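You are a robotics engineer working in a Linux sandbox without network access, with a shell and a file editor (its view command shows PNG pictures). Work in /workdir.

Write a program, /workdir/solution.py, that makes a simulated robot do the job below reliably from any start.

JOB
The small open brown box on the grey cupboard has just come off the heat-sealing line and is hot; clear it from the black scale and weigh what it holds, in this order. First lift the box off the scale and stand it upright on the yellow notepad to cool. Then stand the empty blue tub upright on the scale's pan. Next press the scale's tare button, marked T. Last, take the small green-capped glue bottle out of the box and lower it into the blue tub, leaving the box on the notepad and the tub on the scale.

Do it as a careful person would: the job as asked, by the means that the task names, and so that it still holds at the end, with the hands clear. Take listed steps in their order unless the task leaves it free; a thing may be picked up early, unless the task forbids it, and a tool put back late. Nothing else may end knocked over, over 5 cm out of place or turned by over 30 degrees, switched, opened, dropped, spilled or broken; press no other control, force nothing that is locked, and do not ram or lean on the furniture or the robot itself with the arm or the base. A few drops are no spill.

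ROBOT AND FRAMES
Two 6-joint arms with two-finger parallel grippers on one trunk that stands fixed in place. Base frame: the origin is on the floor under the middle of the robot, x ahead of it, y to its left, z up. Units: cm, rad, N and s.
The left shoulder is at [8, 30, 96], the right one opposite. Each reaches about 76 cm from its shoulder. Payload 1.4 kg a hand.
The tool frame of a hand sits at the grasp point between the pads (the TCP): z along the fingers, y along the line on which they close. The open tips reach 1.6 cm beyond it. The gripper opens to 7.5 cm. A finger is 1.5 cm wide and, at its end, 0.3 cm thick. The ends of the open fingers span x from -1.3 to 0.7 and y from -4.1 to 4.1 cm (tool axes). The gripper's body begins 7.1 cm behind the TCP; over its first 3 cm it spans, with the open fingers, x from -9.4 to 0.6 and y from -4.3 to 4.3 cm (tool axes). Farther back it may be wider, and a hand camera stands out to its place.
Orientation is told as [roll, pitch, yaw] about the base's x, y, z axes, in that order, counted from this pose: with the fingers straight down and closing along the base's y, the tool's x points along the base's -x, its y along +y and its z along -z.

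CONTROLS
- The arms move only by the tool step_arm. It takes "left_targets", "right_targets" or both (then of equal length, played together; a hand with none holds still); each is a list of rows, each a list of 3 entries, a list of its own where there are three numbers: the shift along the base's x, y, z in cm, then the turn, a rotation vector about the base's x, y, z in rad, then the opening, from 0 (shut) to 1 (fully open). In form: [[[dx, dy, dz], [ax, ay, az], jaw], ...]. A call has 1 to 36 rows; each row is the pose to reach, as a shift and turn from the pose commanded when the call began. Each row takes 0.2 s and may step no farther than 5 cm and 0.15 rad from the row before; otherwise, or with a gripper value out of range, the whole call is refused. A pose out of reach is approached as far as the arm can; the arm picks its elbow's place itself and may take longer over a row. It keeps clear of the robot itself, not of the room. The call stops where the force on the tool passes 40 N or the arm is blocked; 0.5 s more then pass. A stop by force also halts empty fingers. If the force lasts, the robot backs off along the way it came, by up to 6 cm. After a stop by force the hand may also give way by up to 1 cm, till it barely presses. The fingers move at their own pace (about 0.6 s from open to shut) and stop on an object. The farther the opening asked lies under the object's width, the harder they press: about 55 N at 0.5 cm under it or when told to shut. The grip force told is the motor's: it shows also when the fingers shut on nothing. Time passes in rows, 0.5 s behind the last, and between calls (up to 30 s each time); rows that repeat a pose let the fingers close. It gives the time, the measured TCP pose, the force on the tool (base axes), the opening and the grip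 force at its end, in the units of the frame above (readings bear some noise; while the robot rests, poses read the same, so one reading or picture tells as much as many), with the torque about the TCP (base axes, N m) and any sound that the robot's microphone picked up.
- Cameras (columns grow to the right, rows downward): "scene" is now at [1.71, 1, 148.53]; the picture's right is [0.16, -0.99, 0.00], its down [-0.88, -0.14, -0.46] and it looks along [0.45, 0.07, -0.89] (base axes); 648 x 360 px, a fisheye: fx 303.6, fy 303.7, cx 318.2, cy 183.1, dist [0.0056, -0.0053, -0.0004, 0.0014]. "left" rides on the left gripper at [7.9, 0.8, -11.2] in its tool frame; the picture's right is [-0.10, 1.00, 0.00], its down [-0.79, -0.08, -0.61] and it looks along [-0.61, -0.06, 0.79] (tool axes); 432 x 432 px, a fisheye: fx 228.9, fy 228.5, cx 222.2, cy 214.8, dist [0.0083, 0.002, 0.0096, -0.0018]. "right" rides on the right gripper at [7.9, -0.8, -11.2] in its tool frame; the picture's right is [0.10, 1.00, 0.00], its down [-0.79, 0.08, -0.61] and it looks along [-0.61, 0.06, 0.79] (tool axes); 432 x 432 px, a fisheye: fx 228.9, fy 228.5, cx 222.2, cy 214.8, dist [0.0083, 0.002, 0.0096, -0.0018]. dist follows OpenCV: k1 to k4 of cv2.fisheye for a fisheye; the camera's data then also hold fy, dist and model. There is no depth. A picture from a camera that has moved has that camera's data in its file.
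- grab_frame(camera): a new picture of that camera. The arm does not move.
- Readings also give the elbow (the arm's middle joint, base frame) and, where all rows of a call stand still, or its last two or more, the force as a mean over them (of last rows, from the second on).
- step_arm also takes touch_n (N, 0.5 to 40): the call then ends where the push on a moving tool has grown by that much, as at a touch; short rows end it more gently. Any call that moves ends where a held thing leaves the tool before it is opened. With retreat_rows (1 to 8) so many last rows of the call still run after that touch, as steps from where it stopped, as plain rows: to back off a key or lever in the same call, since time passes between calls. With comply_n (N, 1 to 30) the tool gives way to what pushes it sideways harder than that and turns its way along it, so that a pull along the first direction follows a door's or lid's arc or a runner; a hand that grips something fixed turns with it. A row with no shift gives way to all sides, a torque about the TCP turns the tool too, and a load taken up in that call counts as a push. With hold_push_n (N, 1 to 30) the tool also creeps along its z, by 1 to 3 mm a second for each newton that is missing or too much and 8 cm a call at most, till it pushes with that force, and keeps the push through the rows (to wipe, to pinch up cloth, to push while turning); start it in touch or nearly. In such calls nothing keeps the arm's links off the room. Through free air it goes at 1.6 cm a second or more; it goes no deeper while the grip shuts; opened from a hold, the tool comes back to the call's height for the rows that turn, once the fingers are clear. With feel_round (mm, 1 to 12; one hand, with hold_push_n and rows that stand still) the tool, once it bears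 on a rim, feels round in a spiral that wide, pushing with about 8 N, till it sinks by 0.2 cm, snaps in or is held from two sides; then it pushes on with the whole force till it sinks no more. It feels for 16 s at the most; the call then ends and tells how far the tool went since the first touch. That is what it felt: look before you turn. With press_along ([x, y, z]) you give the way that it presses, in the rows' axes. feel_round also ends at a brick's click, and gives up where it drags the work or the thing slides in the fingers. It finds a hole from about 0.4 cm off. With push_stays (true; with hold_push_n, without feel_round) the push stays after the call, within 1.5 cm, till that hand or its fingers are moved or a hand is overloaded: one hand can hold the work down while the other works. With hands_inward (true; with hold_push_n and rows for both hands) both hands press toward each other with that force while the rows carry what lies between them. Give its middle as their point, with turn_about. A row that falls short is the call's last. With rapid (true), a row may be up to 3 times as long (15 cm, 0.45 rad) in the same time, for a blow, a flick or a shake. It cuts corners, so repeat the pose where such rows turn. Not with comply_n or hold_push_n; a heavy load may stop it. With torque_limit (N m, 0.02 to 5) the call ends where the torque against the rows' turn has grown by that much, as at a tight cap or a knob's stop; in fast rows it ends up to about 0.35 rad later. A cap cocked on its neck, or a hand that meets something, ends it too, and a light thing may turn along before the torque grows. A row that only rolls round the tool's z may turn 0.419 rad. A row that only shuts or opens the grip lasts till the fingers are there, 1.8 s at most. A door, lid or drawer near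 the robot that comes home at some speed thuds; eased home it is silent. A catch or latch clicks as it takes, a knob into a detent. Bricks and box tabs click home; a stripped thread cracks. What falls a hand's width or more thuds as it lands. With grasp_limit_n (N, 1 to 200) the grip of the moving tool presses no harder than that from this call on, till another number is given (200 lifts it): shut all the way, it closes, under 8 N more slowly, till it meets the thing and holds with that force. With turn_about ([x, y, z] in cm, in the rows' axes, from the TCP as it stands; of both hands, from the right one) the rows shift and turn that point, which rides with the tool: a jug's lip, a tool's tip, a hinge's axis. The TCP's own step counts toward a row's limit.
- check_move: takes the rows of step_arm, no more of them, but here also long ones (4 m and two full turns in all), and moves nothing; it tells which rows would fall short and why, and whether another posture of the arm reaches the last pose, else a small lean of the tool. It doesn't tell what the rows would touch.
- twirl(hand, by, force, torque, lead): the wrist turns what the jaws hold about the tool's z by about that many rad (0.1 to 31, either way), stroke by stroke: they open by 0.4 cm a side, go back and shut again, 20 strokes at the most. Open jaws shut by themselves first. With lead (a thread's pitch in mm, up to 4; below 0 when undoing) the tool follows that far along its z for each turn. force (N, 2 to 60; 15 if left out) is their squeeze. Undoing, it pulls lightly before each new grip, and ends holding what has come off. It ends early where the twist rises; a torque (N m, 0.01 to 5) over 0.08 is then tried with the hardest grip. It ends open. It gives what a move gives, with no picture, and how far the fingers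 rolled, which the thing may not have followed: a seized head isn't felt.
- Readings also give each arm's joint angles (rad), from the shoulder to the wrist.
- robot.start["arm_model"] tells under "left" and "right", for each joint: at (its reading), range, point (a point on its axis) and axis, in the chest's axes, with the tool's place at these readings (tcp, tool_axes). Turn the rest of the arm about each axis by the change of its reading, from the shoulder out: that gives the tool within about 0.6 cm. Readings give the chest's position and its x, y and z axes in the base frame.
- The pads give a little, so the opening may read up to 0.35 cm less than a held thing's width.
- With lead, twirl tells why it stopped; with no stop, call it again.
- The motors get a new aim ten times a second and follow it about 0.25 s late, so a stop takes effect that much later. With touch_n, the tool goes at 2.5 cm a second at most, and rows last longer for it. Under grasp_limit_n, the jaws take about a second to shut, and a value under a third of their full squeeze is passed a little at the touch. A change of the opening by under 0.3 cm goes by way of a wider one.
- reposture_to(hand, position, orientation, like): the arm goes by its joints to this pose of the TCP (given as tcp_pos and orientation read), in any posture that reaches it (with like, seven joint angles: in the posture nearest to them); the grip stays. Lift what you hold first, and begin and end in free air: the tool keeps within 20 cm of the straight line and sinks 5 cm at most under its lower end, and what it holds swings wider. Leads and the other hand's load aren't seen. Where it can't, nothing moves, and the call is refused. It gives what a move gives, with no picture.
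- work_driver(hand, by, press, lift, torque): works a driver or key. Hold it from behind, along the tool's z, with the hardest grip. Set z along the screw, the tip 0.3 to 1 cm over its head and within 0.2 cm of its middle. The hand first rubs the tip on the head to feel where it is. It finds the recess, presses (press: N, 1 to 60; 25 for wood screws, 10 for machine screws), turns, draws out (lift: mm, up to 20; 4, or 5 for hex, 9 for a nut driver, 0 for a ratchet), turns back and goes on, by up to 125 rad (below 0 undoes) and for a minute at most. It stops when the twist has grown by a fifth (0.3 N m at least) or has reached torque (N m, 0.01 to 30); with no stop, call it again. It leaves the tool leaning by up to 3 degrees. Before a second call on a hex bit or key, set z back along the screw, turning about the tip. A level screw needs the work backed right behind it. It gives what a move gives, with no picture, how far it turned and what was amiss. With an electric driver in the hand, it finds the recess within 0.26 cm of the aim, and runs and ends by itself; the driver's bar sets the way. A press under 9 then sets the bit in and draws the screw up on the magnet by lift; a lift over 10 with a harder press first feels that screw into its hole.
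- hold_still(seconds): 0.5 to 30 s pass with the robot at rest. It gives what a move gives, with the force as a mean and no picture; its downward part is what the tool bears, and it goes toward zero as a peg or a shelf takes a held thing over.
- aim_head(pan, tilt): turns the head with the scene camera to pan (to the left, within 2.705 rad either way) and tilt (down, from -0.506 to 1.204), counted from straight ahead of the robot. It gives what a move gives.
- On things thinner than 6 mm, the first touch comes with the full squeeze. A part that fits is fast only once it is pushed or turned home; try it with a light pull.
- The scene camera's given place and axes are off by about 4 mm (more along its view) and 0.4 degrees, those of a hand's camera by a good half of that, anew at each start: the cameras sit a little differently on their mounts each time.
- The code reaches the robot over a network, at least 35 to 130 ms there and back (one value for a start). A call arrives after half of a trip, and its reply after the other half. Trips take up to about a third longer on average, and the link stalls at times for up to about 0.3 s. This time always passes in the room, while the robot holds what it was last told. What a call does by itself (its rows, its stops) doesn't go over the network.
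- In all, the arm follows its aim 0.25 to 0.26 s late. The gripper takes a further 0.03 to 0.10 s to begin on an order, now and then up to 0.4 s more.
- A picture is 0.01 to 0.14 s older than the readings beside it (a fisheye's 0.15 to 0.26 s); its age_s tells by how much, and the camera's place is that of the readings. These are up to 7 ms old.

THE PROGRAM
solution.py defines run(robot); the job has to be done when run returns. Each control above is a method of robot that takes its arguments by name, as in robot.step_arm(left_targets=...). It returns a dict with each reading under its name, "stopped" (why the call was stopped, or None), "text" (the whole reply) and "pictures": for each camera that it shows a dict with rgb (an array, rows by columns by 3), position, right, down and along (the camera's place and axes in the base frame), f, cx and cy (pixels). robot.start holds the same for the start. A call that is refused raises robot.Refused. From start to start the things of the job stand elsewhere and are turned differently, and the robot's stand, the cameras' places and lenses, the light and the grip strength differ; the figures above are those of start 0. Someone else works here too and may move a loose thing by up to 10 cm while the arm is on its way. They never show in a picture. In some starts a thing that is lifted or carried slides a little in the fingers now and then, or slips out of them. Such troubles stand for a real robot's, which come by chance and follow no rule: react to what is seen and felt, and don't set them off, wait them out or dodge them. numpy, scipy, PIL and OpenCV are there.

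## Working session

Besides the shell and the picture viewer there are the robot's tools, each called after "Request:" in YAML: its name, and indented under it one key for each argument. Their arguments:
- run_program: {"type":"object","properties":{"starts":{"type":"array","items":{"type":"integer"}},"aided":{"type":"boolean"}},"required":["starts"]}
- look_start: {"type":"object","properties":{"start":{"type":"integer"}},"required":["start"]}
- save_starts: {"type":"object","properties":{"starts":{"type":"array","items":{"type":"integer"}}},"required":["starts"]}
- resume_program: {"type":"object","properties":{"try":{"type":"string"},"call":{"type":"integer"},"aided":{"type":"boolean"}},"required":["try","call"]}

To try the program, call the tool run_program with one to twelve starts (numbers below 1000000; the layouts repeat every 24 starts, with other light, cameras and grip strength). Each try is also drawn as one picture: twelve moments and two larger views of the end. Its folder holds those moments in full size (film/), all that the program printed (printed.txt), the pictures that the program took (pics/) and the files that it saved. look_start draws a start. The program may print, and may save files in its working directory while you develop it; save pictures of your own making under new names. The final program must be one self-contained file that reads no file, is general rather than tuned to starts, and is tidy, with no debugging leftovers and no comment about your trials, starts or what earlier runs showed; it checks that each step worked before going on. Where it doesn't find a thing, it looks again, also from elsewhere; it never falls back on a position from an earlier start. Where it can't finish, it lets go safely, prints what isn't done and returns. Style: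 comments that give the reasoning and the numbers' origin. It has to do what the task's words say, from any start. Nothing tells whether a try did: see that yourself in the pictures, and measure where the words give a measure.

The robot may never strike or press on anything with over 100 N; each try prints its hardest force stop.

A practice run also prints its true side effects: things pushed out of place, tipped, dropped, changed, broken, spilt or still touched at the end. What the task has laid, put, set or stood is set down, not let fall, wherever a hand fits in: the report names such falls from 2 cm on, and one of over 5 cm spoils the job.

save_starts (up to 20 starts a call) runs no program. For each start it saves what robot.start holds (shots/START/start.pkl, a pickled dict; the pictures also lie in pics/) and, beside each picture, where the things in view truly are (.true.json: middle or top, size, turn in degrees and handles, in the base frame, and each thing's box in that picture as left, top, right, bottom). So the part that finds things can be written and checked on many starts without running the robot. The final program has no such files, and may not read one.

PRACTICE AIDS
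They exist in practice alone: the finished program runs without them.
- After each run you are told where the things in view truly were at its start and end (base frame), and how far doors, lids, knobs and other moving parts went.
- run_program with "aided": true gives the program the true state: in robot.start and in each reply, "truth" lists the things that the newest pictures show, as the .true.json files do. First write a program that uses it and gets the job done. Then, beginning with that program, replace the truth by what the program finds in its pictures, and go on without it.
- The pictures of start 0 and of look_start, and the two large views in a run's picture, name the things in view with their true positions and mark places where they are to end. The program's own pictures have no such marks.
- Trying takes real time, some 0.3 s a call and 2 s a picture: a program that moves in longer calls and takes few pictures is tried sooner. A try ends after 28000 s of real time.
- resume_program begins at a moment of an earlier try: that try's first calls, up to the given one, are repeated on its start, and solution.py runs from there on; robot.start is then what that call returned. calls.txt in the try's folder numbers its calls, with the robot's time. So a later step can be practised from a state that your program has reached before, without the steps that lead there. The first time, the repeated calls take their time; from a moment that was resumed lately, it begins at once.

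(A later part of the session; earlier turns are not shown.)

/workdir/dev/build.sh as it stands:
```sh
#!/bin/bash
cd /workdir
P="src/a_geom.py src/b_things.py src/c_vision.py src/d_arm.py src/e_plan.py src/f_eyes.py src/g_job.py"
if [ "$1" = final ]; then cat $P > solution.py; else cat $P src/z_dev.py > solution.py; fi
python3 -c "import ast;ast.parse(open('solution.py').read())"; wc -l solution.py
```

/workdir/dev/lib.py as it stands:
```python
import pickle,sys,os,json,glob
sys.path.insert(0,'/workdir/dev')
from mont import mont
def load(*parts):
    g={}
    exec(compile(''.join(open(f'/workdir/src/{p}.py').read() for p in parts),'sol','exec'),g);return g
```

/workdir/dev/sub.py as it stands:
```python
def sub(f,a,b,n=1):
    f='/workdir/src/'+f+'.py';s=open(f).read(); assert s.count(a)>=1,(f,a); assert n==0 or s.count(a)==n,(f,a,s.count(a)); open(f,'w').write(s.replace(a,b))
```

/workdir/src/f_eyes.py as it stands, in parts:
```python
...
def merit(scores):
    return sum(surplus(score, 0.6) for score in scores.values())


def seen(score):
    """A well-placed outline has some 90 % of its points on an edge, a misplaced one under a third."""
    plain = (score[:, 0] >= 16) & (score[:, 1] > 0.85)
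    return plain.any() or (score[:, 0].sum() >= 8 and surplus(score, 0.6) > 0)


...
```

```bash
cd /workdir/dev; export OMP_NUM_THREADS=1; python3 - <<'E'
from replay import *
O=pickle.load(open('replay.pkl','rb'));B=pickle.load(open('replay_base.pkl','rb'))
L=[]
for o in O:
    if not o['arm']: continue
    l={n:s[:,0]@np.maximum(.8-s[:,1],0) for n,s in o['scores'].items() if seen(s[:1]) or seen(s[1:])}
    L.append((sum(l.values()),o['d'][9:],o['call'],o['held'],' '.join('%s[%s]'%(n[:3],','.join('%d:%d'%(p,100*q) for p,q in s)) for n,s in o['scores'].items())))
v=np.array([l[0] for l in L]);print(len(v),[(t,int((v>t).sum())) for t in (4,8,12,16,20,30,40)])
for l in sorted(L)[::-1][:25]: print(round(l[0]),*l[1:])
E
```

```text
758 [(4, 88), (8, 43), (12, 20), (16, 13), (20, 6), (30, 1), (40, 0)]
34 315 222 tub sca[0:0,40:100] pad[96:100,55:18] box[44:97,77:98] tub[0:0,242:83] bot[22:100,0:0]
28 401 215 None sca[82:100,0:0] pad[81:100,0:0] box[37:97,0:0] tub[0:0,192:65] bot[16:87,0:0]
23 403 99 None sca[66:100,0:0] pad[100:99,0:0] box[51:100,0:0] tub[0:0,282:71] bot[25:100,0:0]
22 315 84 None sca[25:88,67:100] pad[109:100,106:59] box[0:0,135:97] tub[0:0,75:100] bot[0:0,42:100]
20 403 90 None sca[66:100,0:0] pad[100:99,0:0] box[51:100,0:0] tub[0:0,208:70] bot[25:100,0:0]
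20 413 150 None sca[0:0,141:99] pad[91:81,90:57] box[38:100,43:100] bot[24:100,0:0] tub[0:0,76:94]
19 403 117 tub sca[0:0,37:100] pad[100:99,18:66] box[51:100,0:0] tub[0:0,255:73] bot[25:100,0:0]
19 418 54 box sca[85:100,0:0] pad[66:98,58:98] box[39:100,99:60] tub[41:100,0:0] bot[12:100,0:0]
18 419 173 tub sca[10:100,76:100] pad[88:94,44:45] box[29:93,67:100] tub[0:0,221:78] bot[22:100,0:0]
18 412 182 None sca[57:96,22:0] pad[72:93,59:98] box[22:100,181:96] tub[61:98,46:91] bot[9:100,23:100]
17 403 105 tub sca[66:100,0:0] pad[100:99,0:0] box[51:100,0:0] tub[0:0,263:73] bot[25:100,0:0]
17 413 155 None sca[0:0,131:99] pad[91:69,38:60] box[38:100,25:100] bot[24:100,0:0] tub[0:0,42:83]
16 410 109 tub sca[4:100,54:100] pad[100:100,49:46] box[41:97,65:96] tub[0:0,194:88] bot[23:100,0:0]
16 412 177 None sca[57:96,22:9] pad[79:91,60:100] box[22:100,177:98] tub[61:98,47:91] bot[15:100,32:96]
15 419 26 None sca[49:100,125:99] pad[102:91,98:64] box[21:90,82:97] tub[0:0,95:100] bot[16:100,33:100]
15 403 112 tub sca[0:0,53:100] pad[100:99,18:72] box[51:100,0:0] tub[0:0,248:74] bot[25:100,0:0]
14 401 415 None sca[0:0,0:0] pad[52:90,76:61] box[40:97,62:100] tub[12:100,0:0] bot[0:0,31:96]
13 413 146 None sca[0:0,113:100] pad[91:65,103:88] box[38:100,66:100] bot[24:100,0:0] tub[0:0,63:90]
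13 405 160 None sca[55:96,16:0] pad[38:97,66:100] box[0:0,133:98] tub[57:98,66:96] bot[0:0,35:100]
12 413 45 None sca[14:50,64:100] pad[115:73,89:95] box[0:0,228:98] tub[7:42,4:0] bot[0:0,0:0]
12 404 43 None sca[6:100,52:100] pad[109:97,85:70] box[0:0,214:97] tub[18:100,5:0] bot[0:0,0:0]
12 410 26 None sca[39:100,106:100] pad[114:100,76:64] box[23:100,134:100] tub[0:0,84:100] bot[23:100,35:100]
12 417 210 bottle sca[22:100,17:52] pad[74:97,9:0] box[28:100,43:95] bot[0:0,32:84] tub[23:100,183:92]
12 413 167 None sca[0:0,114:100] box[38:100,71:98] bot[24:100,0:0] tub[0:0,65:93] pad[92:67,93:92]
11 413 55 box sca[23:65,58:100] pad[115:73,94:93] box[0:0,249:98] bot[0:0,0:0] tub[0:0,8:87]
```

```bash
cd /workdir/dev; export OMP_NUM_THREADS=1; python3 - <<'E'
from sub import sub
sub('f_eyes','''        # After a long swing even a known hand can be 3 cm off. One picture then lacks much of what
        # the other confirms; another place for the hand counts if it makes up for that.
''','''        # After a long swing even a known hand can be 3 cm off. One picture then lacks dozens of outline
        # points of what the other confirms; another place for the hand counts if it makes up for them.
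''')
sub('f_eyes','lacking > 8:','lacking > 15:')
sub('f_eyes','''def merit(scores):
''','''def merit(scores):
    """How well a fit suits all its things; an outline with 60 % on an edge counts for nothing."""
''')
E
./build.sh final; cd ..; wc -l solution.py; python3 -m pyflakes solution.py 2>&1 | head; awk 'length>120' solution.py | wc -l; sed -n '/    def restart/,/    def take_along/p' solution.py; cp -r src src_old8
```

```text
1694 solution.py
1694 solution.py
python3.13: No module named pyflakes
5
    def restart(self, body, starts, names, least):
        """Fits a body from each of these starts, and goes on from the best if its merit is over least."""
        best, hands = body.prior, body in self.hands.values()
        for body.prior in starts:
            self.adjust(names, (25, 25, 20, 16, 12, 9), hands)
            body.prior = body.at
            total = merit(self.adjust(names, hands=hands))
            if total > least:
                best, least = body.at, total
        body.prior = best

    def find_hand(self, least):
        """Seeks the hand that took the picture, when it may be farther off than a plain fit reaches."""
        hand, leans = self.views[1].body.parent, itertools.product((0, 0.06, -0.06), repeat=2)
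        spread, hand.spread = hand.spread, HAND_UNKNOWN
        self.restart(hand, [hand.prior @ pose(axes=turn([0, *lean])) for lean in leans], list(self.bodies), least)
        hand.spread = spread

    def explain(self):
        """Fits everything and searches what is not where it was. Returns the things seen and missed."""
        for name in THINGS:
            if name not in self.bodies:
                self.search(name, 0.65)
        if "bottle" not in self.bodies and "box" in self.bodies:        # the task says that it is in there
            self.bodies["bottle"] = at_rest(self.world(), "bottle", self.bodies["box"].at)
        if any(hand.spread[0] > HAND_KNOWN[0] for hand in self.hands.values()):
            self.find_hand(0)
        scores = self.adjust(list(self.bodies))
        for name in self.carried[:1]:
            # It may have sunk in the fingers or swung about the pinch. Only a much better fit counts,
            # since a sliver of outline suits almost any pose.
            if surplus(scores[name], 0.7) < 0:
                body, slides = self.bodies[name], itertools.product((0, 0.15, -0.15, 0.3, -0.3, 0.5, -0.5), (0, 0.7))
                starts = [pose(-sunk * body.tail[:3, 2], turn([0, swing, 0])) for swing, sunk in slides]
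                self.restart(body, starts, [name], max(surplus(scores[name], 0.6), 0) + 15)
                scores = self.adjust(list(self.bodies))
        # After a long swing even a known hand can be 3 cm off. One picture then lacks dozens of outline
        # points of what the other confirms; another place for the hand counts if it makes up for them.
        lacking = sum(score[:, 0] @ np.maximum(0.8 - score[:, 1], 0) for score in scores.values()
                      if seen(score[:1]) or seen(score[1:]))
        if len(self.views) > 1 and lacking > 15:
            self.find_hand(merit(scores) + lacking)
            scores = self.adjust(list(self.bodies))
        # From low down the glossy scale mirrors the window, so only the head's view can speak against it.
        against = {name: scores[name][:1 if name == "scale" else 2] for name in THINGS
                   if name in scores and name not in self.carried}
        doubted, missed = [name for name in against if surplus(against[name], 0.7) < -3], set()
        if doubted:
            self.adjust([name for name in scores if name not in doubted])
            for name in doubted:
                before = self.bodies[name].at = self.bodies[name].prior
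                if self.search(name, 0.82 if len(self.views) > 1 else 0.7):
                    self.take_along(name, before)
                elif amiss(against[name]) and not (name == "bottle" and self.search_tipped()):
                    missed.add(name)
            scores.update(self.adjust([name for name in scores if name not in missed]))
        self.scores = scores
        return {name for name in scores if seen(scores[name])} - missed, missed

    def take_along(self, name, before):
```

Request:
run_program:
  starts: [48012,60001,60003,60005,60007,60009,60011,60013,60015,60017,60019,60021]

```text
start 48012: the program ran to its end; ended at 387 s after 248 calls; force stops 0; side effects: none; picture: runs/029_start48012/film.png
truly, at the start (base frame, cm): small open box middle [64.8, 17.3, 89.9], turned 0.0 degrees; notepad middle [65.8, -18.6, 82.4], turned 2.0 degrees; blue tub middle [72.9, 43.4, 86.4], turned 110.0 degrees; kitchen scale pan top [64.8, 17.3, 83.8], turned -90.0 degrees; kitchen scale tare button middle [54.4, 11.8, 83.9], slid to -0.0 (shut 0.0, open 0.2); glue bottle middle [64.8, 17.3, 89.4], turned 0.0 degrees; label backing sheet middle [57.0, 31.0, 82.0], turned 0.0 degrees; shipping label middle [57.0, 28.3, 82.0], turned 0.0 degrees; shipping label middle [57.0, 33.7, 82.0], turned 0.0 degrees; crossed-out label middle [57.0, 39.1, 82.0], turned 0.0 degrees; kitchen scale middle [63.0, 17.3, 82.9], turned -90.0 degrees; lid middle [64.8, 17.3, 94.0], turned 0.0 degrees; left grey cupboard door middle [47.7, 47.3, 65.0], turned to 0.0 degrees (shut 0.0, open 108.0); right grey cupboard door middle [47.7, -7.3, 65.0], turned to 0.0 degrees (shut 0.0, open 108.0)
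truly, at the end (base frame, cm): small open box middle [63.5, -13.0, 88.9], turned -49.0 degrees; notepad middle [65.8, -18.6, 82.4], turned 2.0 degrees; blue tub middle [65.7, 17.2, 88.2], turned 92.0 degrees; kitchen scale pan top [64.8, 17.3, 83.8], turned -90.0 degrees; kitchen scale tare button middle [54.4, 11.8, 83.9], slid to -0.0 (shut 0.0, open 0.2); glue bottle middle [66.2, 17.3, 89.5], turned -9.0 degrees; blue tray top [65.7, 17.2, 84.2], turned 92.0 degrees; crossed-out label middle [57.0, 39.1, 82.0], turned 0.0 degrees; shipping label middle [57.0, 33.7, 82.0], turned 0.0 degrees; label backing sheet middle [57.0, 31.0, 82.0], turned 0.0 degrees; shipping label middle [57.0, 28.3, 82.0], turned 0.0 degrees; left grey cupboard door middle [47.7, 47.3, 65.0], turned to 0.0 degrees (shut 0.0, open 108.0); lid middle [66.2, 17.3, 94.1], turned -9.0 degrees; kitchen scale middle [63.0, 17.3, 82.9], turned -90.0 degrees
truly, parts that move: kitchen scale tare button slides from 0 (shut) to 2 (open) mm: -0 at the start, -0 to 2 on the way, -0 at the end; left grey cupboard door turns from 0 (shut) to 108 (open) degrees: 0 at the start, 0 to 0 on the way, 0 at the end; right grey cupboard door turns from 0 (shut) to 108 (open) degrees: 0 at the start, 0 to 0 on the way, 0 at the end
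Setback: The tub is not where it was.
Done: the box is on the notepad, and the bottle is in the tub on the tared scale.

start 60001: the program ran to its end; ended at 360 s after 226 calls; force stops 0; side effects: none; picture: runs/029_start60001/film.png
truly, at the start (base frame, cm): small open box middle [64.8, 11.5, 89.9], turned 0.0 degrees; notepad middle [65.1, -25.2, 82.4], turned 103.0 degrees; blue tub middle [69.1, 40.1, 86.4], turned -142.0 degrees; kitchen scale pan top [64.8, 11.5, 83.8], turned -90.0 degrees; kitchen scale tare button middle [54.4, 6.0, 83.9], slid to -0.0 (shut 0.0, open 0.2); glue bottle middle [64.8, 11.5, 89.4], turned 0.0 degrees; blue tray top [69.1, 40.1, 82.4], turned -142.0 degrees; shipping label middle [57.0, 28.7, 82.0], turned 0.0 degrees; crossed-out label middle [57.0, 34.1, 82.1], turned 0.0 degrees; label backing sheet middle [57.0, 26.0, 82.0], turned 0.0 degrees; shipping label middle [57.0, 23.3, 82.0], turned 0.0 degrees; left grey cupboard door middle [47.7, 42.3, 65.0], turned to 0.0 degrees (shut 0.0, open 108.0); right grey cupboard door middle [47.7, -12.3, 65.0], turned to 0.0 degrees (shut 0.0, open 108.0); kitchen scale middle [63.0, 11.5, 82.9], turned -90.0 degrees; lid middle [64.8, 11.5, 94.0], turned 0.0 degrees; sponge middle [64.5, 65.8, 83.6]
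truly, at the end (base frame, cm): small open box middle [65.3, -25.3, 88.9], turned 2.0 degrees; notepad middle [65.1, -25.2, 82.4], turned 103.0 degrees; blue tub middle [65.8, 11.2, 88.2], turned 180.0 degrees; kitchen scale pan top [64.8, 11.5, 83.8], turned -90.0 degrees; kitchen scale tare button middle [54.4, 6.0, 83.9], slid to -0.0 (shut 0.0, open 0.2); glue bottle middle [63.4, 11.5, 89.5], turned 39.0 degrees; blue tray top [65.8, 11.2, 84.2], turned 180.0 degrees; crossed-out label middle [57.0, 34.1, 82.0], turned 0.0 degrees; shipping label middle [57.0, 28.7, 82.0], turned 0.0 degrees; label backing sheet middle [57.0, 26.0, 82.0], turned 0.0 degrees; shipping label middle [57.0, 23.3, 82.0], turned 0.0 degrees; sponge middle [64.5, 65.8, 83.6]
truly, parts that move: kitchen scale tare button slides from 0 (shut) to 2 (open) mm: -0 at the start, -0 to 2 on the way, -0 at the end; left grey cupboard door turns from 0 (shut) to 108 (open) degrees: 0 at the start, 0 to 0 on the way, 0 at the end; right grey cupboard door turns from 0 (shut) to 108 (open) degrees: 0 at the start, 0 to 0 on the way, 0 at the end
Done: the box is on the notepad, and the bottle is in the tub on the tared scale.

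start 60003: the program ran to its end; ended at 723 s after 453 calls; force stops 0; side effects: none; picture: runs/029_start60003/film.png
truly, at the start (base frame, cm): small open box middle [69.8, 18.6, 89.9], turned 0.0 degrees; notepad middle [73.2, -12.7, 82.4], turned 12.0 degrees; blue tub middle [75.3, 41.0, 86.4], turned -29.0 degrees; kitchen scale pan top [69.8, 18.6, 83.8], turned -90.0 degrees; kitchen scale tare button middle [59.4, 13.1, 83.9], slid to -0.0 (shut 0.0, open 0.2); glue bottle middle [69.8, 18.6, 89.4], turned 0.0 degrees; shipping label middle [62.0, 27.9, 82.1], turned 0.0 degrees; shipping label middle [62.0, 33.3, 82.1], turned 0.0 degrees; label backing sheet middle [62.0, 36.0, 82.0], turned 0.0 degrees; shipping label middle [62.0, 38.7, 82.1], turned 0.0 degrees; crossed-out label middle [62.0, 44.1, 82.1], turned 0.0 degrees; kitchen scale middle [68.0, 18.6, 82.9], turned -90.0 degrees; lid middle [69.8, 18.6, 94.0], turned 0.0 degrees; left grey cupboard door middle [52.7, 52.3, 65.0], turned to 0.0 degrees (shut 0.0, open 108.0); right grey cupboard door middle [52.7, -2.3, 65.0], turned to 0.0 degrees (shut 0.0, open 108.0)
truly, at the end (base frame, cm): small open box middle [72.6, -13.5, 88.9], turned 73.0 degrees; notepad middle [73.2, -12.7, 82.4], turned 12.0 degrees; blue tub middle [70.7, 18.9, 88.2], turned 1.0 degrees; kitchen scale pan top [69.8, 18.6, 83.8], turned -90.0 degrees; kitchen scale tare button middle [59.4, 13.1, 83.9], slid to -0.0 (shut 0.0, open 0.2); glue bottle middle [71.2, 19.1, 89.5], turned 121.0 degrees; blue tray top [70.7, 18.9, 84.2], turned 1.0 degrees; crossed-out label middle [62.0, 44.1, 82.1], turned 0.0 degrees; shipping label middle [62.0, 38.7, 82.1], turned 0.0 degrees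; label backing sheet middle [62.0, 36.0, 82.0], turned 0.0 degrees; shipping label middle [62.0, 33.3, 82.1], turned 0.0 degrees; shipping label middle [62.0, 27.9, 82.1], turned 0.0 degrees
truly, parts that move: kitchen scale tare button slides from 0 (shut) to 2 (open) mm: -0 at the start, -0 to 2 on the way, -0 at the end; left grey cupboard door turns from 0 (shut) to 108 (open) degrees: 0 at the start, 0 to 0 on the way, 0 at the end; right grey cupboard door turns from 0 (shut) to 108 (open) degrees: 0 at the start, 0 to 0 on the way, 0 at the end
The bottle has slipped out of the fingers.
Setback: The right arm's move was cut short (stopped in row 5 (right hand): the held thing left the tool; the commanded pose is now the measured one).
Done: the box is on the notepad, and the bottle is in the tub on the tared scale.

start 60005: the program ran to its end; ended at 341 s after 219 calls; force stops 0; side effects: none; picture: runs/029_start60005/film.png
truly, at the start (base frame, cm): small open box middle [64.8, 13.4, 89.9], turned 0.0 degrees; notepad middle [62.9, -12.6, 82.4], turned 96.0 degrees; blue tub middle [68.8, 36.1, 86.4], turned -72.0 degrees; kitchen scale pan top [64.8, 13.4, 83.8], turned -90.0 degrees; kitchen scale tare button middle [54.4, 7.9, 83.9], slid to -0.0 (shut 0.0, open 0.2); glue bottle middle [64.8, 13.4, 89.4], turned 0.0 degrees; blue tray top [68.8, 36.1, 82.4], turned -72.0 degrees; label backing sheet middle [57.0, 31.0, 82.0], turned 0.0 degrees; shipping label middle [57.0, 28.3, 82.1], turned 0.0 degrees; shipping label middle [57.0, 33.7, 82.1], turned 0.0 degrees; shipping label middle [57.0, 22.9, 82.1], turned 0.0 degrees; crossed-out label middle [57.0, 39.1, 82.1], turned 0.0 degrees; kitchen scale middle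 [63.0, 13.4, 82.9], turned -90.0 degrees; lid middle [64.8, 13.4, 94.0], turned 0.0 degrees; left grey cupboard door middle [47.7, 47.3, 65.0], turned to 0.0 degrees (shut 0.0, open 108.0); right grey cupboard door middle [47.7, -7.3, 65.0], turned to 0.0 degrees (shut 0.0, open 108.0)
truly, at the end (base frame, cm): small open box middle [58.4, -12.3, 88.9], turned -25.0 degrees; notepad middle [62.9, -12.6, 82.4], turned 96.0 degrees; blue tub middle [65.5, 13.1, 88.2], turned -91.0 degrees; kitchen scale pan top [64.8, 13.4, 83.8], turned -90.0 degrees; kitchen scale tare button middle [54.4, 7.9, 83.9], slid to -0.0 (shut 0.0, open 0.2); glue bottle middle [65.9, 12.9, 89.5], turned -11.0 degrees; blue tray top [65.5, 13.1, 84.2], turned -91.0 degrees; crossed-out label middle [57.0, 39.1, 82.1], turned 0.0 degrees; shipping label middle [57.0, 33.7, 82.1], turned 0.0 degrees; label backing sheet middle [57.0, 31.0, 82.0], turned 0.0 degrees; shipping label middle [57.0, 28.3, 82.1], turned 0.0 degrees; shipping label middle [57.0, 22.9, 82.1], turned 0.0 degrees; left grey cupboard door middle [47.7, 47.3, 65.0], turned to 0.0 degrees (shut 0.0, open 108.0)
truly, parts that move: kitchen scale tare button slides from 0 (shut) to 2 (open) mm: -0 at the start, -0 to 2 on the way, -0 at the end; left grey cupboard door turns from 0 (shut) to 108 (open) degrees: 0 at the start, 0 to 0 on the way, 0 at the end; right grey cupboard door turns from 0 (shut) to 108 (open) degrees: 0 at the start, 0 to 0 on the way, 0 at the end
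Done: the box is on the notepad, and the bottle is in the tub on the tared scale.

start 60007: the program ran to its end; ended at 470 s after 281 calls; force stops 0; side effects: none; picture: runs/029_start60007/film.png
truly, at the start (base frame, cm): small open box middle [64.8, 12.6, 89.9], turned 0.0 degrees; notepad middle [64.3, -19.5, 82.4], turned 13.0 degrees; blue tub middle [74.7, 39.6, 86.4], turned -108.0 degrees; kitchen scale pan top [64.8, 12.6, 83.8], turned -90.0 degrees; kitchen scale tare button middle [54.4, 7.1, 83.9], slid to -0.0 (shut 0.0, open 0.2); glue bottle middle [64.8, 12.6, 89.4], turned 0.0 degrees; shipping label middle [57.0, 28.7, 82.0], turned 0.0 degrees; crossed-out label middle [57.0, 34.1, 82.0], turned 0.0 degrees; label backing sheet middle [57.0, 26.0, 82.0], turned 0.0 degrees; shipping label middle [57.0, 23.3, 82.0], turned 0.0 degrees; left grey cupboard door middle [47.7, 42.3, 65.0], turned to 0.0 degrees (shut 0.0, open 108.0); kitchen scale middle [63.0, 12.6, 82.9], turned -90.0 degrees; right grey cupboard door middle [47.7, -12.3, 65.0], turned to 0.0 degrees (shut 0.0, open 108.0); lid middle [64.8, 12.6, 94.0], turned 0.0 degrees; sponge middle [64.5, 65.8, 83.6]
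truly, at the end (base frame, cm): small open box middle [61.3, -15.9, 88.9], turned -66.0 degrees; notepad middle [64.3, -19.5, 82.4], turned 13.0 degrees; blue tub middle [65.5, 12.5, 88.2], turned -91.0 degrees; kitchen scale pan top [64.8, 12.6, 83.8], turned -90.0 degrees; kitchen scale tare button middle [54.4, 7.1, 83.9], slid to -0.0 (shut 0.0, open 0.2); glue bottle middle [66.0, 12.6, 89.5], turned -41.0 degrees; blue tray top [65.5, 12.5, 84.2], turned -91.0 degrees; crossed-out label middle [57.0, 34.1, 82.0], turned 0.0 degrees; shipping label middle [57.0, 28.7, 82.0], turned 0.0 degrees; label backing sheet middle [57.0, 26.0, 82.0], turned 0.0 degrees; shipping label middle [57.0, 23.3, 82.0], turned 0.0 degrees; sponge middle [64.5, 65.8, 83.6]; left grey cupboard door middle [47.7, 42.3, 65.0], turned to 0.0 degrees (shut 0.0, open 108.0)
truly, parts that move: kitchen scale tare button slides from 0 (shut) to 2 (open) mm: -0 at the start, -0 to 2 on the way, -0 at the end; left grey cupboard door turns from 0 (shut) to 108 (open) degrees: 0 at the start, 0 to 0 on the way, 0 at the end; right grey cupboard door turns from 0 (shut) to 108 (open) degrees: 0 at the start, 0 to 0 on the way, 0 at the end
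Done: the box is on the notepad, and the bottle is in the tub on the tared scale.

start 60009: the program ran to its end; ended at 467 s after 290 calls; force stops 0; side effects: none; picture: runs/029_start60009/film.png
truly, at the start (base frame, cm): small open box middle [64.8, 18.3, 89.9], turned 0.0 degrees; notepad middle [71.8, -8.6, 82.4], turned -109.0 degrees; blue tub middle [67.3, 41.6, 86.4], turned 113.0 degrees; kitchen scale pan top [64.8, 18.3, 83.8], turned -90.0 degrees; kitchen scale tare button middle [54.4, 12.8, 83.9], slid to -0.0 (shut 0.0, open 0.2); glue bottle middle [64.8, 18.3, 89.4], turned 0.0 degrees; blue tray top [67.3, 41.6, 82.4], turned 113.0 degrees; shipping label middle [57.0, 27.9, 82.1], turned 0.0 degrees; shipping label middle [57.0, 33.3, 82.1], turned 0.0 degrees; label backing sheet middle [57.0, 36.0, 82.0], turned 0.0 degrees; shipping label middle [57.0, 38.7, 82.1], turned 0.0 degrees; crossed-out label middle [57.0, 44.1, 82.1], turned 0.0 degrees; kitchen scale middle [63.0, 18.3, 82.9], turned -90.0 degrees; lid middle [64.8, 18.3, 94.0], turned 0.0 degrees; left grey cupboard door middle [47.7, 52.3, 65.0], turned to 0.0 degrees (shut 0.0, open 108.0); right grey cupboard door middle [47.7, -2.3, 65.0], turned to 0.0 degrees (shut 0.0, open 108.0)
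truly, at the end (base frame, cm): small open box middle [65.6, -9.7, 88.9], turned -27.0 degrees; notepad middle [71.8, -8.6, 82.4], turned -109.0 degrees; blue tub middle [65.7, 18.0, 88.2], turned 89.0 degrees; kitchen scale pan top [64.8, 18.3, 83.8], turned -90.0 degrees; kitchen scale tare button middle [54.4, 12.8, 83.9], slid to -0.0 (shut 0.0, open 0.2); glue bottle middle [65.7, 15.2, 89.5], turned 27.0 degrees; blue tray top [65.7, 18.0, 84.2], turned 89.0 degrees; crossed-out label middle [57.0, 44.1, 82.1], turned 0.0 degrees; shipping label middle [57.0, 38.7, 82.1], turned 0.0 degrees; label backing sheet middle [57.0, 36.0, 82.0], turned 0.0 degrees; shipping label middle [57.0, 33.3, 82.1], turned 0.0 degrees; shipping label middle [57.0, 27.9, 82.1], turned 0.0 degrees
truly, parts that move: kitchen scale tare button slides from 0 (shut) to 2 (open) mm: -0 at the start, -0 to 2 on the way, -0 at the end; left grey cupboard door turns from 0 (shut) to 108 (open) degrees: 0 at the start, 0 to 0 on the way, 0 at the end; right grey cupboard door turns from 0 (shut) to 108 (open) degrees: 0 at the start, 0 to 0 on the way, 0 at the end
Done: the box is on the notepad, and the bottle is in the tub on the tared scale.

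start 60011: the program ran to its end; ended at 502 s after 337 calls; force stops 0; side effects: none; picture: runs/029_start60011/film.png
truly, at the start (base frame, cm): small open box middle [64.8, 14.7, 89.9], turned 0.0 degrees; notepad middle [76.5, -10.8, 82.4], turned -96.0 degrees; blue tub middle [68.8, 43.9, 86.4], turned -7.0 degrees; kitchen scale pan top [64.8, 14.7, 83.8], turned -90.0 degrees; kitchen scale tare button middle [54.4, 9.2, 83.9], slid to -0.0 (shut 0.0, open 0.2); glue bottle middle [64.8, 14.7, 89.4], turned 0.0 degrees; blue tray top [68.8, 43.9, 82.4], turned -7.0 degrees; label backing sheet middle [57.0, 31.0, 82.0], turned 0.0 degrees; shipping label middle [57.0, 28.3, 82.0], turned 0.0 degrees; shipping label middle [57.0, 33.7, 82.1], turned 0.0 degrees; shipping label middle [57.0, 22.9, 82.0], turned 0.0 degrees; crossed-out label middle [57.0, 39.1, 82.1], turned 0.0 degrees; kitchen scale middle [63.0, 14.7, 82.9], turned -90.0 degrees; lid middle [64.8, 14.7, 94.0], turned 0.0 degrees; left grey cupboard door middle [47.7, 47.3, 65.0], turned to 0.0 degrees (shut 0.0, open 108.0); right grey cupboard door middle [47.7, -7.3, 65.0], turned to 0.0 degrees (shut 0.0, open 108.0)
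truly, at the end (base frame, cm): small open box middle [70.7, -13.6, 88.9], turned 5.0 degrees; notepad middle [76.5, -10.8, 82.4], turned -96.0 degrees; blue tub middle [65.8, 15.1, 88.2], turned 13.0 degrees; kitchen scale pan top [64.8, 14.7, 83.8], turned -90.0 degrees; kitchen scale tare button middle [54.4, 9.2, 83.9], slid to -0.0 (shut 0.0, open 0.2); glue bottle middle [65.5, 15.3, 89.5], turned 52.0 degrees; blue tray top [65.8, 15.1, 84.2], turned 13.0 degrees; crossed-out label middle [57.0, 39.1, 82.1], turned 0.0 degrees; shipping label middle [57.0, 33.7, 82.0], turned 0.0 degrees; label backing sheet middle [57.0, 31.0, 82.0], turned 0.0 degrees; shipping label middle [57.0, 28.3, 82.0], turned 0.0 degrees; shipping label middle [57.0, 22.9, 82.0], turned 0.0 degrees
truly, parts that move: kitchen scale tare button slides from 0 (shut) to 2 (open) mm: -0 at the start, -0 to 2 on the way, -0 at the end; left grey cupboard door turns from 0 (shut) to 108 (open) degrees: 0 at the start, 0 to 0 on the way, 0 at the end; right grey cupboard door turns from 0 (shut) to 108 (open) degrees: 0 at the start, 0 to 0 on the way, 0 at the end
Done: the box is on the notepad, and the bottle is in the tub on the tared scale.

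start 60013: the program ran to its end; ended at 465 s after 302 calls; force stops 0; side effects: none; picture: runs/029_start60013/film.png
truly, at the start (base frame, cm): small open box middle [64.8, 10.7, 89.9], turned 0.0 degrees; notepad middle [75.5, -17.5, 82.4], turned -13.0 degrees; blue tub middle [75.2, 32.6, 86.4], turned 96.0 degrees; kitchen scale pan top [64.8, 10.7, 83.8], turned -90.0 degrees; kitchen scale tare button middle [54.4, 5.2, 83.9], slid to -0.0 (shut 0.0, open 0.2); glue bottle middle [64.8, 10.7, 89.4], turned 0.0 degrees; blue tray top [75.2, 32.6, 82.4], turned 96.0 degrees; shipping label middle [57.0, 28.7, 82.0], turned 0.0 degrees; label backing sheet middle [57.0, 26.0, 82.0], turned 0.0 degrees; crossed-out label middle [57.0, 34.1, 82.1], turned 0.0 degrees; shipping label middle [57.0, 23.3, 82.0], turned 0.0 degrees; left grey cupboard door middle [47.7, 42.3, 65.0], turned to 0.0 degrees (shut 0.0, open 108.0); kitchen scale middle [63.0, 10.7, 82.9], turned -90.0 degrees; right grey cupboard door middle [47.7, -12.3, 65.0], turned to 0.0 degrees (shut 0.0, open 108.0); lid middle [64.8, 10.7, 94.0], turned 0.0 degrees; sponge middle [64.5, 65.8, 83.6]
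truly, at the end (base frame, cm): small open box middle [74.8, -23.6, 88.9], turned -3.0 degrees; notepad middle [75.5, -17.5, 82.4], turned -13.0 degrees; blue tub middle [64.3, 10.8, 88.2], turned 49.0 degrees; kitchen scale pan top [64.8, 10.7, 83.8], turned -90.0 degrees; kitchen scale tare button middle [54.4, 5.2, 83.9], slid to -0.0 (shut 0.0, open 0.2); glue bottle middle [63.9, 10.1, 89.5], turned 30.0 degrees; blue tray top [64.3, 10.8, 84.2], turned 49.0 degrees; crossed-out label middle [57.0, 34.1, 82.1], turned 0.0 degrees; shipping label middle [57.0, 28.7, 82.0], turned 0.0 degrees; label backing sheet middle [57.0, 26.0, 82.0], turned 0.0 degrees; shipping label middle [57.0, 23.3, 82.0], turned 0.0 degrees; shipping label middle [57.0, 17.9, 82.0], turned 0.0 degrees; left grey cupboard door middle [47.7, 42.3, 65.0], turned to 0.0 degrees (shut 0.0, open 108.0); sponge middle [64.5, 65.8, 83.6]; lid middle [63.9, 10.0, 94.1], turned 30.0 degrees
truly, parts that move: kitchen scale tare button slides from 0 (shut) to 2 (open) mm: -0 at the start, -0 to 2 on the way, -0 at the end; left grey cupboard door turns from 0 (shut) to 108 (open) degrees: 0 at the start, 0 to 0 on the way, 0 at the end; right grey cupboard door turns from 0 (shut) to 108 (open) degrees: 0 at the start, 0 to 0 on the way, 0 at the end
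Setback: The tub is not where it was.
Done: the box is on the notepad, and the bottle is in the tub on the tared scale.

start 60015: the program ran to its end; ended at 343 s after 216 calls; force stops 0; side effects: none; picture: runs/029_start60015/film.png
truly, at the start (base frame, cm): small open box middle [64.8, -2.0, 89.9], turned 0.0 degrees; notepad middle [68.7, -35.7, 82.4], turned 86.0 degrees; blue tub middle [73.9, 31.2, 86.4], turned -70.0 degrees; kitchen scale pan top [64.8, -2.0, 83.8], turned -90.0 degrees; kitchen scale tare button middle [54.4, -7.5, 83.9], slid to -0.0 (shut 0.0, open 0.2); glue bottle middle [64.8, -2.0, 89.4], turned 0.0 degrees; blue tray top [73.9, 31.2, 82.4], turned -70.0 degrees; crossed-out label middle [57.0, 19.1, 82.0], turned 0.0 degrees; shipping label middle [57.0, 13.7, 82.0], turned 0.0 degrees; right grey cupboard door middle [47.7, -27.3, 65.0], turned to 0.0 degrees (shut 0.0, open 108.0); left grey cupboard door middle [47.7, 27.3, 65.0], turned to 0.0 degrees (shut 0.0, open 108.0); label backing sheet middle [57.0, 11.0, 82.0], turned 0.0 degrees; shipping label middle [57.0, 8.3, 82.0], turned 0.0 degrees; shipping label middle [57.0, 2.9, 82.0], turned 0.0 degrees; sponge middle [64.5, 50.8, 83.6]; kitchen scale middle [63.0, -2.0, 82.9], turned -90.0 degrees
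truly, at the end (base frame, cm): small open box middle [67.8, -35.8, 88.9], turned -14.0 degrees; notepad middle [68.7, -35.7, 82.4], turned 86.0 degrees; blue tub middle [65.5, -2.4, 88.2], turned -90.0 degrees; kitchen scale pan top [64.8, -2.0, 83.8], turned -90.0 degrees; kitchen scale tare button middle [54.4, -7.5, 83.9], slid to -0.0 (shut 0.0, open 0.2); glue bottle middle [65.3, -2.5, 89.5], turned 29.0 degrees; blue tray top [65.5, -2.4, 84.2], turned -90.0 degrees; sponge middle [64.5, 50.8, 83.6]; crossed-out label middle [57.0, 19.1, 82.0], turned 0.0 degrees
truly, parts that move: kitchen scale tare button slides from 0 (shut) to 2 (open) mm: -0 at the start, -0 to 2 on the way, -0 at the end; right grey cupboard door turns from 0 (shut) to 108 (open) degrees: 0 at the start, 0 to 0 on the way, 0 at the end; left grey cupboard door turns from 0 (shut) to 108 (open) degrees: 0 at the start, 0 to 0 on the way, 0 at the end
Done: the box is on the notepad, and the bottle is in the tub on the tared scale.

start 60017: the program ran to its end; ended at 550 s after 360 calls; force stops 0; side effects: none; picture: runs/029_start60017/film.png
truly, at the start (base frame, cm): small open box middle [64.8, 13.6, 89.9], turned 0.0 degrees; notepad middle [71.5, -21.9, 82.4], turned -1.0 degrees; blue tub middle [68.3, 37.0, 86.4], turned -133.0 degrees; kitchen scale pan top [64.8, 13.6, 83.8], turned -90.0 degrees; kitchen scale tare button middle [54.4, 8.1, 83.9], slid to -0.0 (shut 0.0, open 0.2); glue bottle middle [64.8, 13.6, 89.4], turned 0.0 degrees; blue tray top [68.3, 37.0, 82.4], turned -133.0 degrees; shipping label middle [57.0, 28.7, 82.0], turned 0.0 degrees; label backing sheet middle [57.0, 26.0, 82.0], turned 0.0 degrees; crossed-out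 label middle [57.0, 34.1, 82.0], turned 0.0 degrees; shipping label middle [57.0, 23.3, 82.0], turned 0.0 degrees; left grey cupboard door middle [47.7, 42.3, 65.0], turned to 0.0 degrees (shut 0.0, open 108.0); kitchen scale middle [63.0, 13.6, 82.9], turned -90.0 degrees; right grey cupboard door middle [47.7, -12.3, 65.0], turned to 0.0 degrees (shut 0.0, open 108.0); lid middle [64.8, 13.6, 94.0], turned 0.0 degrees; sponge middle [64.5, 65.8, 83.6]
truly, at the end (base frame, cm): small open box middle [72.4, -22.0, 88.9], turned -1.0 degrees; notepad middle [71.5, -21.9, 82.4], turned -1.0 degrees; blue tub middle [65.4, 13.5, 88.2], turned 180.0 degrees; kitchen scale pan top [64.8, 13.6, 83.8], turned -90.0 degrees; kitchen scale tare button middle [54.4, 8.1, 83.9], slid to -0.0 (shut 0.0, open 0.2); glue bottle middle [65.6, 13.5, 89.5], turned 49.0 degrees; blue tray top [65.4, 13.5, 84.2], turned 180.0 degrees; crossed-out label middle [57.0, 34.1, 82.0], turned 0.0 degrees; shipping label middle [57.0, 28.7, 82.0], turned 0.0 degrees; label backing sheet middle [57.0, 26.0, 82.0], turned 0.0 degrees; shipping label middle [57.0, 23.3, 82.0], turned 0.0 degrees; left grey cupboard door middle [47.7, 42.3, 65.0], turned to 0.0 degrees (shut 0.0, open 108.0); lid middle [65.6, 13.5, 94.1], turned 49.0 degrees; sponge middle [64.5, 65.8, 83.6]
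truly, parts that move: kitchen scale tare button slides from 0 (shut) to 2 (open) mm: -0 at the start, -0 to 2 on the way, -0 at the end; left grey cupboard door turns from 0 (shut) to 108 (open) degrees: 0 at the start, 0 to 0 on the way, 0 at the end; right grey cupboard door turns from 0 (shut) to 108 (open) degrees: 0 at the start, 0 to 0 on the way, 0 at the end
Setback: The tub is not where it was.
Done: the box is on the notepad, and the bottle is in the tub on the tared scale.

start 60019: the program ran to its end; ended at 364 s after 224 calls; force stops 0; side effects: none; picture: runs/029_start60019/film.png
truly, at the start (base frame, cm): small open box middle [64.8, 16.9, 89.9], turned 0.0 degrees; notepad middle [58.6, -17.7, 82.4], turned -169.0 degrees; blue tub middle [73.4, 36.1, 86.4], turned 3.0 degrees; kitchen scale pan top [64.8, 16.9, 83.8], turned -90.0 degrees; kitchen scale tare button middle [54.4, 11.4, 83.9], slid to -0.0 (shut 0.0, open 0.2); glue bottle middle [64.8, 16.9, 89.4], turned 0.0 degrees; label backing sheet middle [57.0, 31.0, 82.0], turned 0.0 degrees; shipping label middle [57.0, 28.3, 82.0], turned 0.0 degrees; shipping label middle [57.0, 33.7, 82.0], turned 0.0 degrees; shipping label middle [57.0, 22.9, 82.0], turned 0.0 degrees; crossed-out label middle [57.0, 39.1, 82.1], turned 0.0 degrees; kitchen scale middle [63.0, 16.9, 82.9], turned -90.0 degrees; lid middle [64.8, 16.9, 94.0], turned 0.0 degrees; left grey cupboard door middle [47.7, 47.3, 65.0], turned to 0.0 degrees (shut 0.0, open 108.0); right grey cupboard door middle [47.7, -7.3, 65.0], turned to 0.0 degrees (shut 0.0, open 108.0)
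truly, at the end (base frame, cm): small open box middle [56.9, -13.4, 88.9], turned -49.0 degrees; notepad middle [58.6, -17.7, 82.4], turned -169.0 degrees; blue tub middle [65.2, 17.2, 88.2], turned 1.0 degrees; kitchen scale pan top [64.8, 16.9, 83.8], turned -90.0 degrees; kitchen scale tare button middle [54.4, 11.4, 83.9], slid to -0.0 (shut 0.0, open 0.2); glue bottle middle [65.2, 17.2, 89.5], turned -9.0 degrees; blue tray top [65.1, 17.2, 84.2], turned 1.0 degrees; crossed-out label middle [57.0, 39.1, 82.0], turned 0.0 degrees; shipping label middle [57.0, 33.7, 82.0], turned 0.0 degrees; label backing sheet middle [57.0, 31.0, 82.0], turned 0.0 degrees; shipping label middle [57.0, 28.3, 82.0], turned 0.0 degrees; lid middle [65.3, 17.2, 94.1], turned -9.0 degrees; left grey cupboard door middle [47.7, 47.3, 65.0], turned to 0.0 degrees (shut 0.0, open 108.0)
truly, parts that move: kitchen scale tare button slides from 0 (shut) to 2 (open) mm: -0 at the start, -0 to 2 on the way, -0 at the end; left grey cupboard door turns from 0 (shut) to 108 (open) degrees: 0 at the start, 0 to 0 on the way, 0 at the end; right grey cupboard door turns from 0 (shut) to 108 (open) degrees: 0 at the start, 0 to 0 on the way, 0 at the end
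Done: the box is on the notepad, and the bottle is in the tub on the tared scale.

start 60021: the program ran to its end; ended at 364 s after 227 calls; force stops 0; side effects: none; picture: runs/029_start60021/film.png
truly, at the start (base frame, cm): small open box middle [64.8, 15.9, 89.9], turned 0.0 degrees; notepad middle [75.4, -6.7, 82.4], turned 94.0 degrees; blue tub middle [74.3, 36.9, 86.4], turned 44.0 degrees; kitchen scale pan top [64.8, 15.9, 83.8], turned -90.0 degrees; kitchen scale tare button middle [54.4, 10.4, 83.9], slid to -0.0 (shut 0.0, open 0.2); glue bottle middle [64.8, 15.9, 89.4], turned 0.0 degrees; label backing sheet middle [57.0, 31.0, 82.0], turned 0.0 degrees; shipping label middle [57.0, 28.3, 82.0], turned 0.0 degrees; shipping label middle [57.0, 33.7, 82.0], turned 0.0 degrees; shipping label middle [57.0, 22.9, 82.0], turned 0.0 degrees; crossed-out label middle [57.0, 39.1, 82.1], turned 0.0 degrees; kitchen scale middle [63.0, 15.9, 82.9], turned -90.0 degrees; lid middle [64.8, 15.9, 94.0], turned 0.0 degrees; left grey cupboard door middle [47.7, 47.3, 65.0], turned to 0.0 degrees (shut 0.0, open 108.0); right grey cupboard door middle [47.7, -7.3, 65.0], turned to 0.0 degrees (shut 0.0, open 108.0)
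truly, at the end (base frame, cm): small open box middle [68.2, -2.6, 88.9], turned 3.0 degrees; notepad middle [75.4, -6.7, 82.4], turned 94.0 degrees; blue tub middle [65.3, 15.8, 88.2], turned 39.0 degrees; kitchen scale pan top [64.8, 15.9, 83.8], turned -90.0 degrees; kitchen scale tare button middle [54.4, 10.4, 83.9], slid to -0.0 (shut 0.0, open 0.2); glue bottle middle [63.3, 14.3, 89.5], turned 39.0 degrees; blue tray top [65.2, 15.8, 84.2], turned 39.0 degrees; crossed-out label middle [57.0, 39.1, 82.0], turned 0.0 degrees; shipping label middle [57.0, 33.7, 82.0], turned 0.0 degrees; label backing sheet middle [57.0, 31.0, 82.0], turned 0.0 degrees; shipping label middle [57.0, 28.3, 82.0], turned 0.0 degrees; lid middle [63.3, 14.3, 94.1], turned 39.0 degrees; left grey cupboard door middle [47.7, 47.3, 65.0], turned to 0.0 degrees (shut 0.0, open 108.0)
truly, parts that move: kitchen scale tare button slides from 0 (shut) to 2 (open) mm: -0 at the start, -0 to 2 on the way, -0 at the end; left grey cupboard door turns from 0 (shut) to 108 (open) degrees: 0 at the start, 0 to 0 on the way, 0 at the end; right grey cupboard door turns from 0 (shut) to 108 (open) degrees: 0 at the start, 0 to 0 on the way, 0 at the end
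Setback: No grip of the bottle is in reach.
Done: the box is on the notepad, and the bottle is in the tub on the tared scale.
```

```bash
cd /workdir/dev; cat ends.py | cut -c1-200 | head -30; cat endpic.py; python3 endpic.py 029; awk 'length>120 {print FILENAME": "FNR": "length}' ../solution.py; grep -n "PAD_SIZE\b.*=\|SCALE_SIZE\b.*=\|^PAN\|CONTAINERS =" -A1 ../src/b_things.py | head -20
```

```text
"""ends.py < rows: start box(x y yaw) pad(x y yaw) tub(x y yaw) pan(x y) bottle(x y)"""
from lib import *
globals().update(load('a_geom','b_things','c_vision','d_arm','e_plan'))
for l in sys.stdin:
    s,*v=map(float,l.split());box,pad,tub=(standing(*v[k:k+2],0,rad(v[k+2]+90*(k==3))) for k in(0,3,6));sc=standing(v[9]-1.8,v[10],0,0)
    print('%d pad %.1f pan %.1f tub %.1f'%(s,margin_on('pad',pad,'box',box),margin_on('scale',sc,'tub',tub),-outside((inv(tub)@standing(*v[11:13],0))[:3,3],TUB.foot)-1.6),end=' | ')
import sys,glob
from PIL import Image,ImageDraw
im=Image.new('RGB',(432*3,4*170))
for i,r in enumerate(sorted(glob.glob('/workdir/runs/%s_start*'%sys.argv[1]))):
    f=sorted(glob.glob(r+'/pics/*_scene.png'))[-1];q=Image.open(f).convert('RGB').crop((150,100,582,270));ImageDraw.Draw(q).text((5,5),r[-8:],fill='white');im.paste(q,(432*(i%3),170*(i//3)))
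im.save('/workdir/dev/z.png')
../solution.py: 190: 125
../solution.py: 329: 122
../solution.py: 1037: 124
../solution.py: 1415: 124
../solution.py: 1638: 121
12:CONTAINERS = {"box": BOX, "tub": TUB}
13:PAD_SIZE = (29.7, 21.0, 0.8)
14:SCALE_SIZE = (22.0, 17.0, 1.8)              # x leads from the display to the pan
15:PAN_MIDDLE, PAN_SIZE = 1.8, (14.0, 14.6)
16-BUTTON = np.array([-8.6, -5.5, 2.1])        # top of the T key
--
73:        size = PAD_SIZE if name == "pad" else SCALE_SIZE
74-        aside, above = outside(points, size[:2]), z - size[2]
```

View /workdir/dev/z.png

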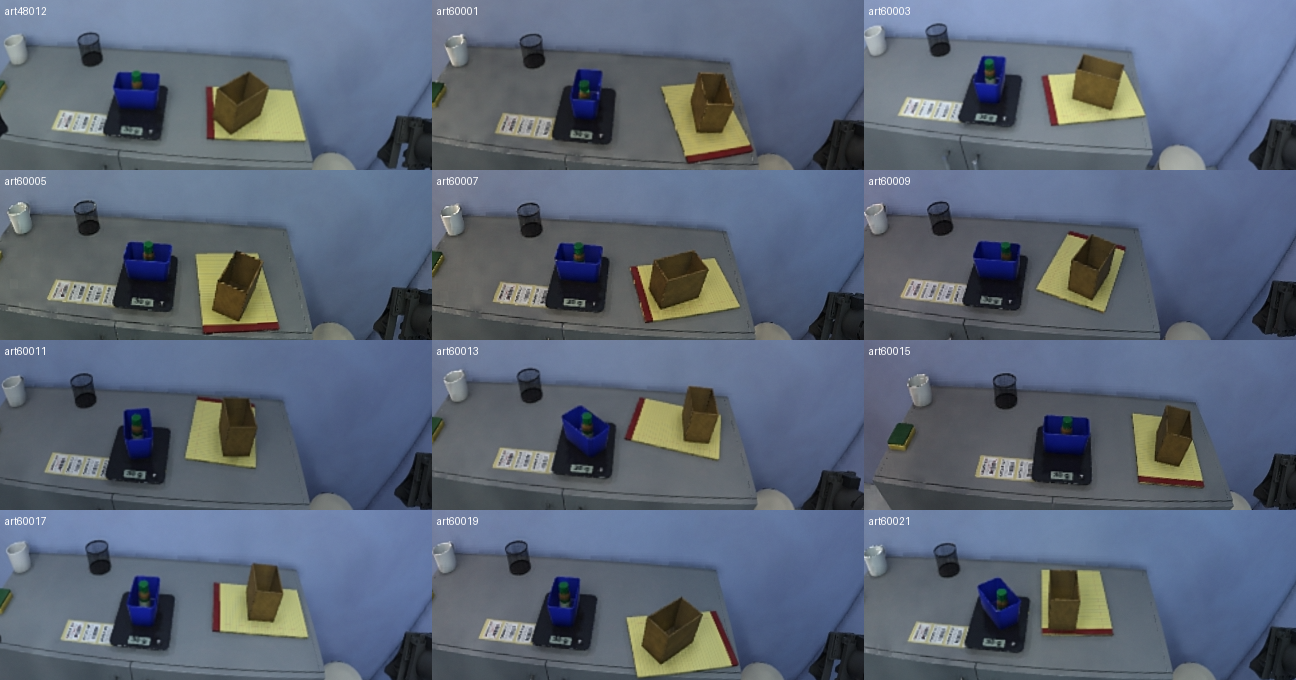

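```bash
cd /workdir/dev; python3 ends.py <<'E'
48012 63.5 -13.0 -49 65.8 -18.6 2 65.7 17.2 92 64.8 17.3 66.2 17.3
60001 65.3 -25.3 2 65.1 -25.2 103 65.8 11.2 180 64.8 11.5 63.4 11.5
60003 72.6 -13.5 73 73.2 -12.7 12 70.7 18.9 1 69.8 18.6 71.2 19.1
60005 58.4 -12.3 -25 62.9 -12.6 96 65.5 13.1 -91 64.8 13.4 65.9 12.9
60007 61.3 -15.9 -66 64.3 -19.5 13 65.5 12.5 -91 64.8 12.6 66.0 12.6
60009 65.6 -9.7 -27 71.8 -8.6 -109 65.7 18.0 89 64.8 18.3 65.7 15.2
60011 70.7 -13.6 5 76.5 -10.8 -96 65.8 15.1 13 64.8 14.7 65.5 15.3
60013 74.8 -23.6 -3 75.5 -17.5 -13 64.3 10.8 49 64.8 10.7 63.9 10.1
60015 67.8 -35.8 -14 68.7 -35.7 86 65.5 -2.4 -90 64.8 -2.0 65.3 -2.5
60017 72.4 -22.0 -1 71.5 -21.9 -1 65.4 13.5 180 64.8 13.6 65.6 13.5
60019 56.9 -13.4 -49 58.6 -17.7 -169 65.2 17.2 1 64.8 16.9 65.2 17.2
60021 68.2 -2.6 3 75.4 -6.7 94 65.3 15.8 39 64.8 15.9 63.3 14.3
E
echo; for l in 190 329 1037 1415 1638; do sed -n ${l}p ../solution.py; done; cat strip.py; grep -n "left the tool" ../runs/029_start60003/calls.txt | cut -c1-300
```

```text
48012 pad 1.1 pan 1.5 tub 1.1 | 60001 pad 5.1 pan 0.4 tub 1.3 | 60003 pad 3.0 pan 0.4 tub 1.4 | 60005 pad 2.7 pan 1.3 tub 1.2 | 60007 pad 3.1 pan 1.5 tub 1.1 | 60009 pad 2.3 pan 1.3 tub 1.2 | 60011 pad 1.8 pan -0.2 tub 1.3 | 60013 pad 2.7 pan 0.4 tub 1.5 | 60015 pad 5.2 pan 1.3 tub 1.4 | 60017 pad 3.1 pan 0.8 tub 1.6 | 60019 pad 2.6 pan 0.9 tub 1.6 | 60021 pad 1.4 pan 0.1 tub 1.5 | 
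                                      block([0.7, -3.15], [0, 0.89], [-2])]) * [1, side, 1]) for name, side in TIPS.items()})
            "display": cv2.morphologyEx(((g > 0.55) & (g > 0.97 * b)).astype(np.uint8), cv2.MORPH_CLOSE, np.ones((3, 3))),
            self.views.append(View(p, Body(arm.mount @ inv(arm.read) @ at, parent=self.hands[camera]) if arm else Body(at)))
            moved = max(norm(change[:3]), 10 * abs(np.sin(change[5])) * (name != "bottle")) > (1.5 if name in needed else 3)
                "bottle": holder_of(world, world["bottle"]) == "tub" and ("bottle" in self.seen or self.bottle_weighs())}
"""strip.py RUN_START [lo hi]: the head's pictures taken with both arms parked"""
import sys,glob,os
from PIL import Image,ImageDraw
rows=[]
for a in sys.argv[1:]:
    d=glob.glob('/workdir/runs/*_start%s'%a)[-1]+'/pics/';fs=sorted(glob.glob(d+'*_scene.png'))[1:]
    fs=[f for f in fs if not any(os.path.exists(d+'%03d_%s.png'%(int(f[len(d):len(d)+3])+1,s)) for s in('left','right'))]
    rows+=[(a,f) for f in fs]
W,H=260,150;n=5
im=Image.new('RGB',(W*n,H*-(-len(rows)//n)))
for i,(a,f) in enumerate(rows):
    q=Image.open(f).convert('RGB').crop((240,115,500,265));ImageDraw.Draw(q).text((3,3),a+' '+f[-13:-10],fill='white');im.paste(q,(W*(i%n),H*(i//n)))
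im.save('z.png')
```

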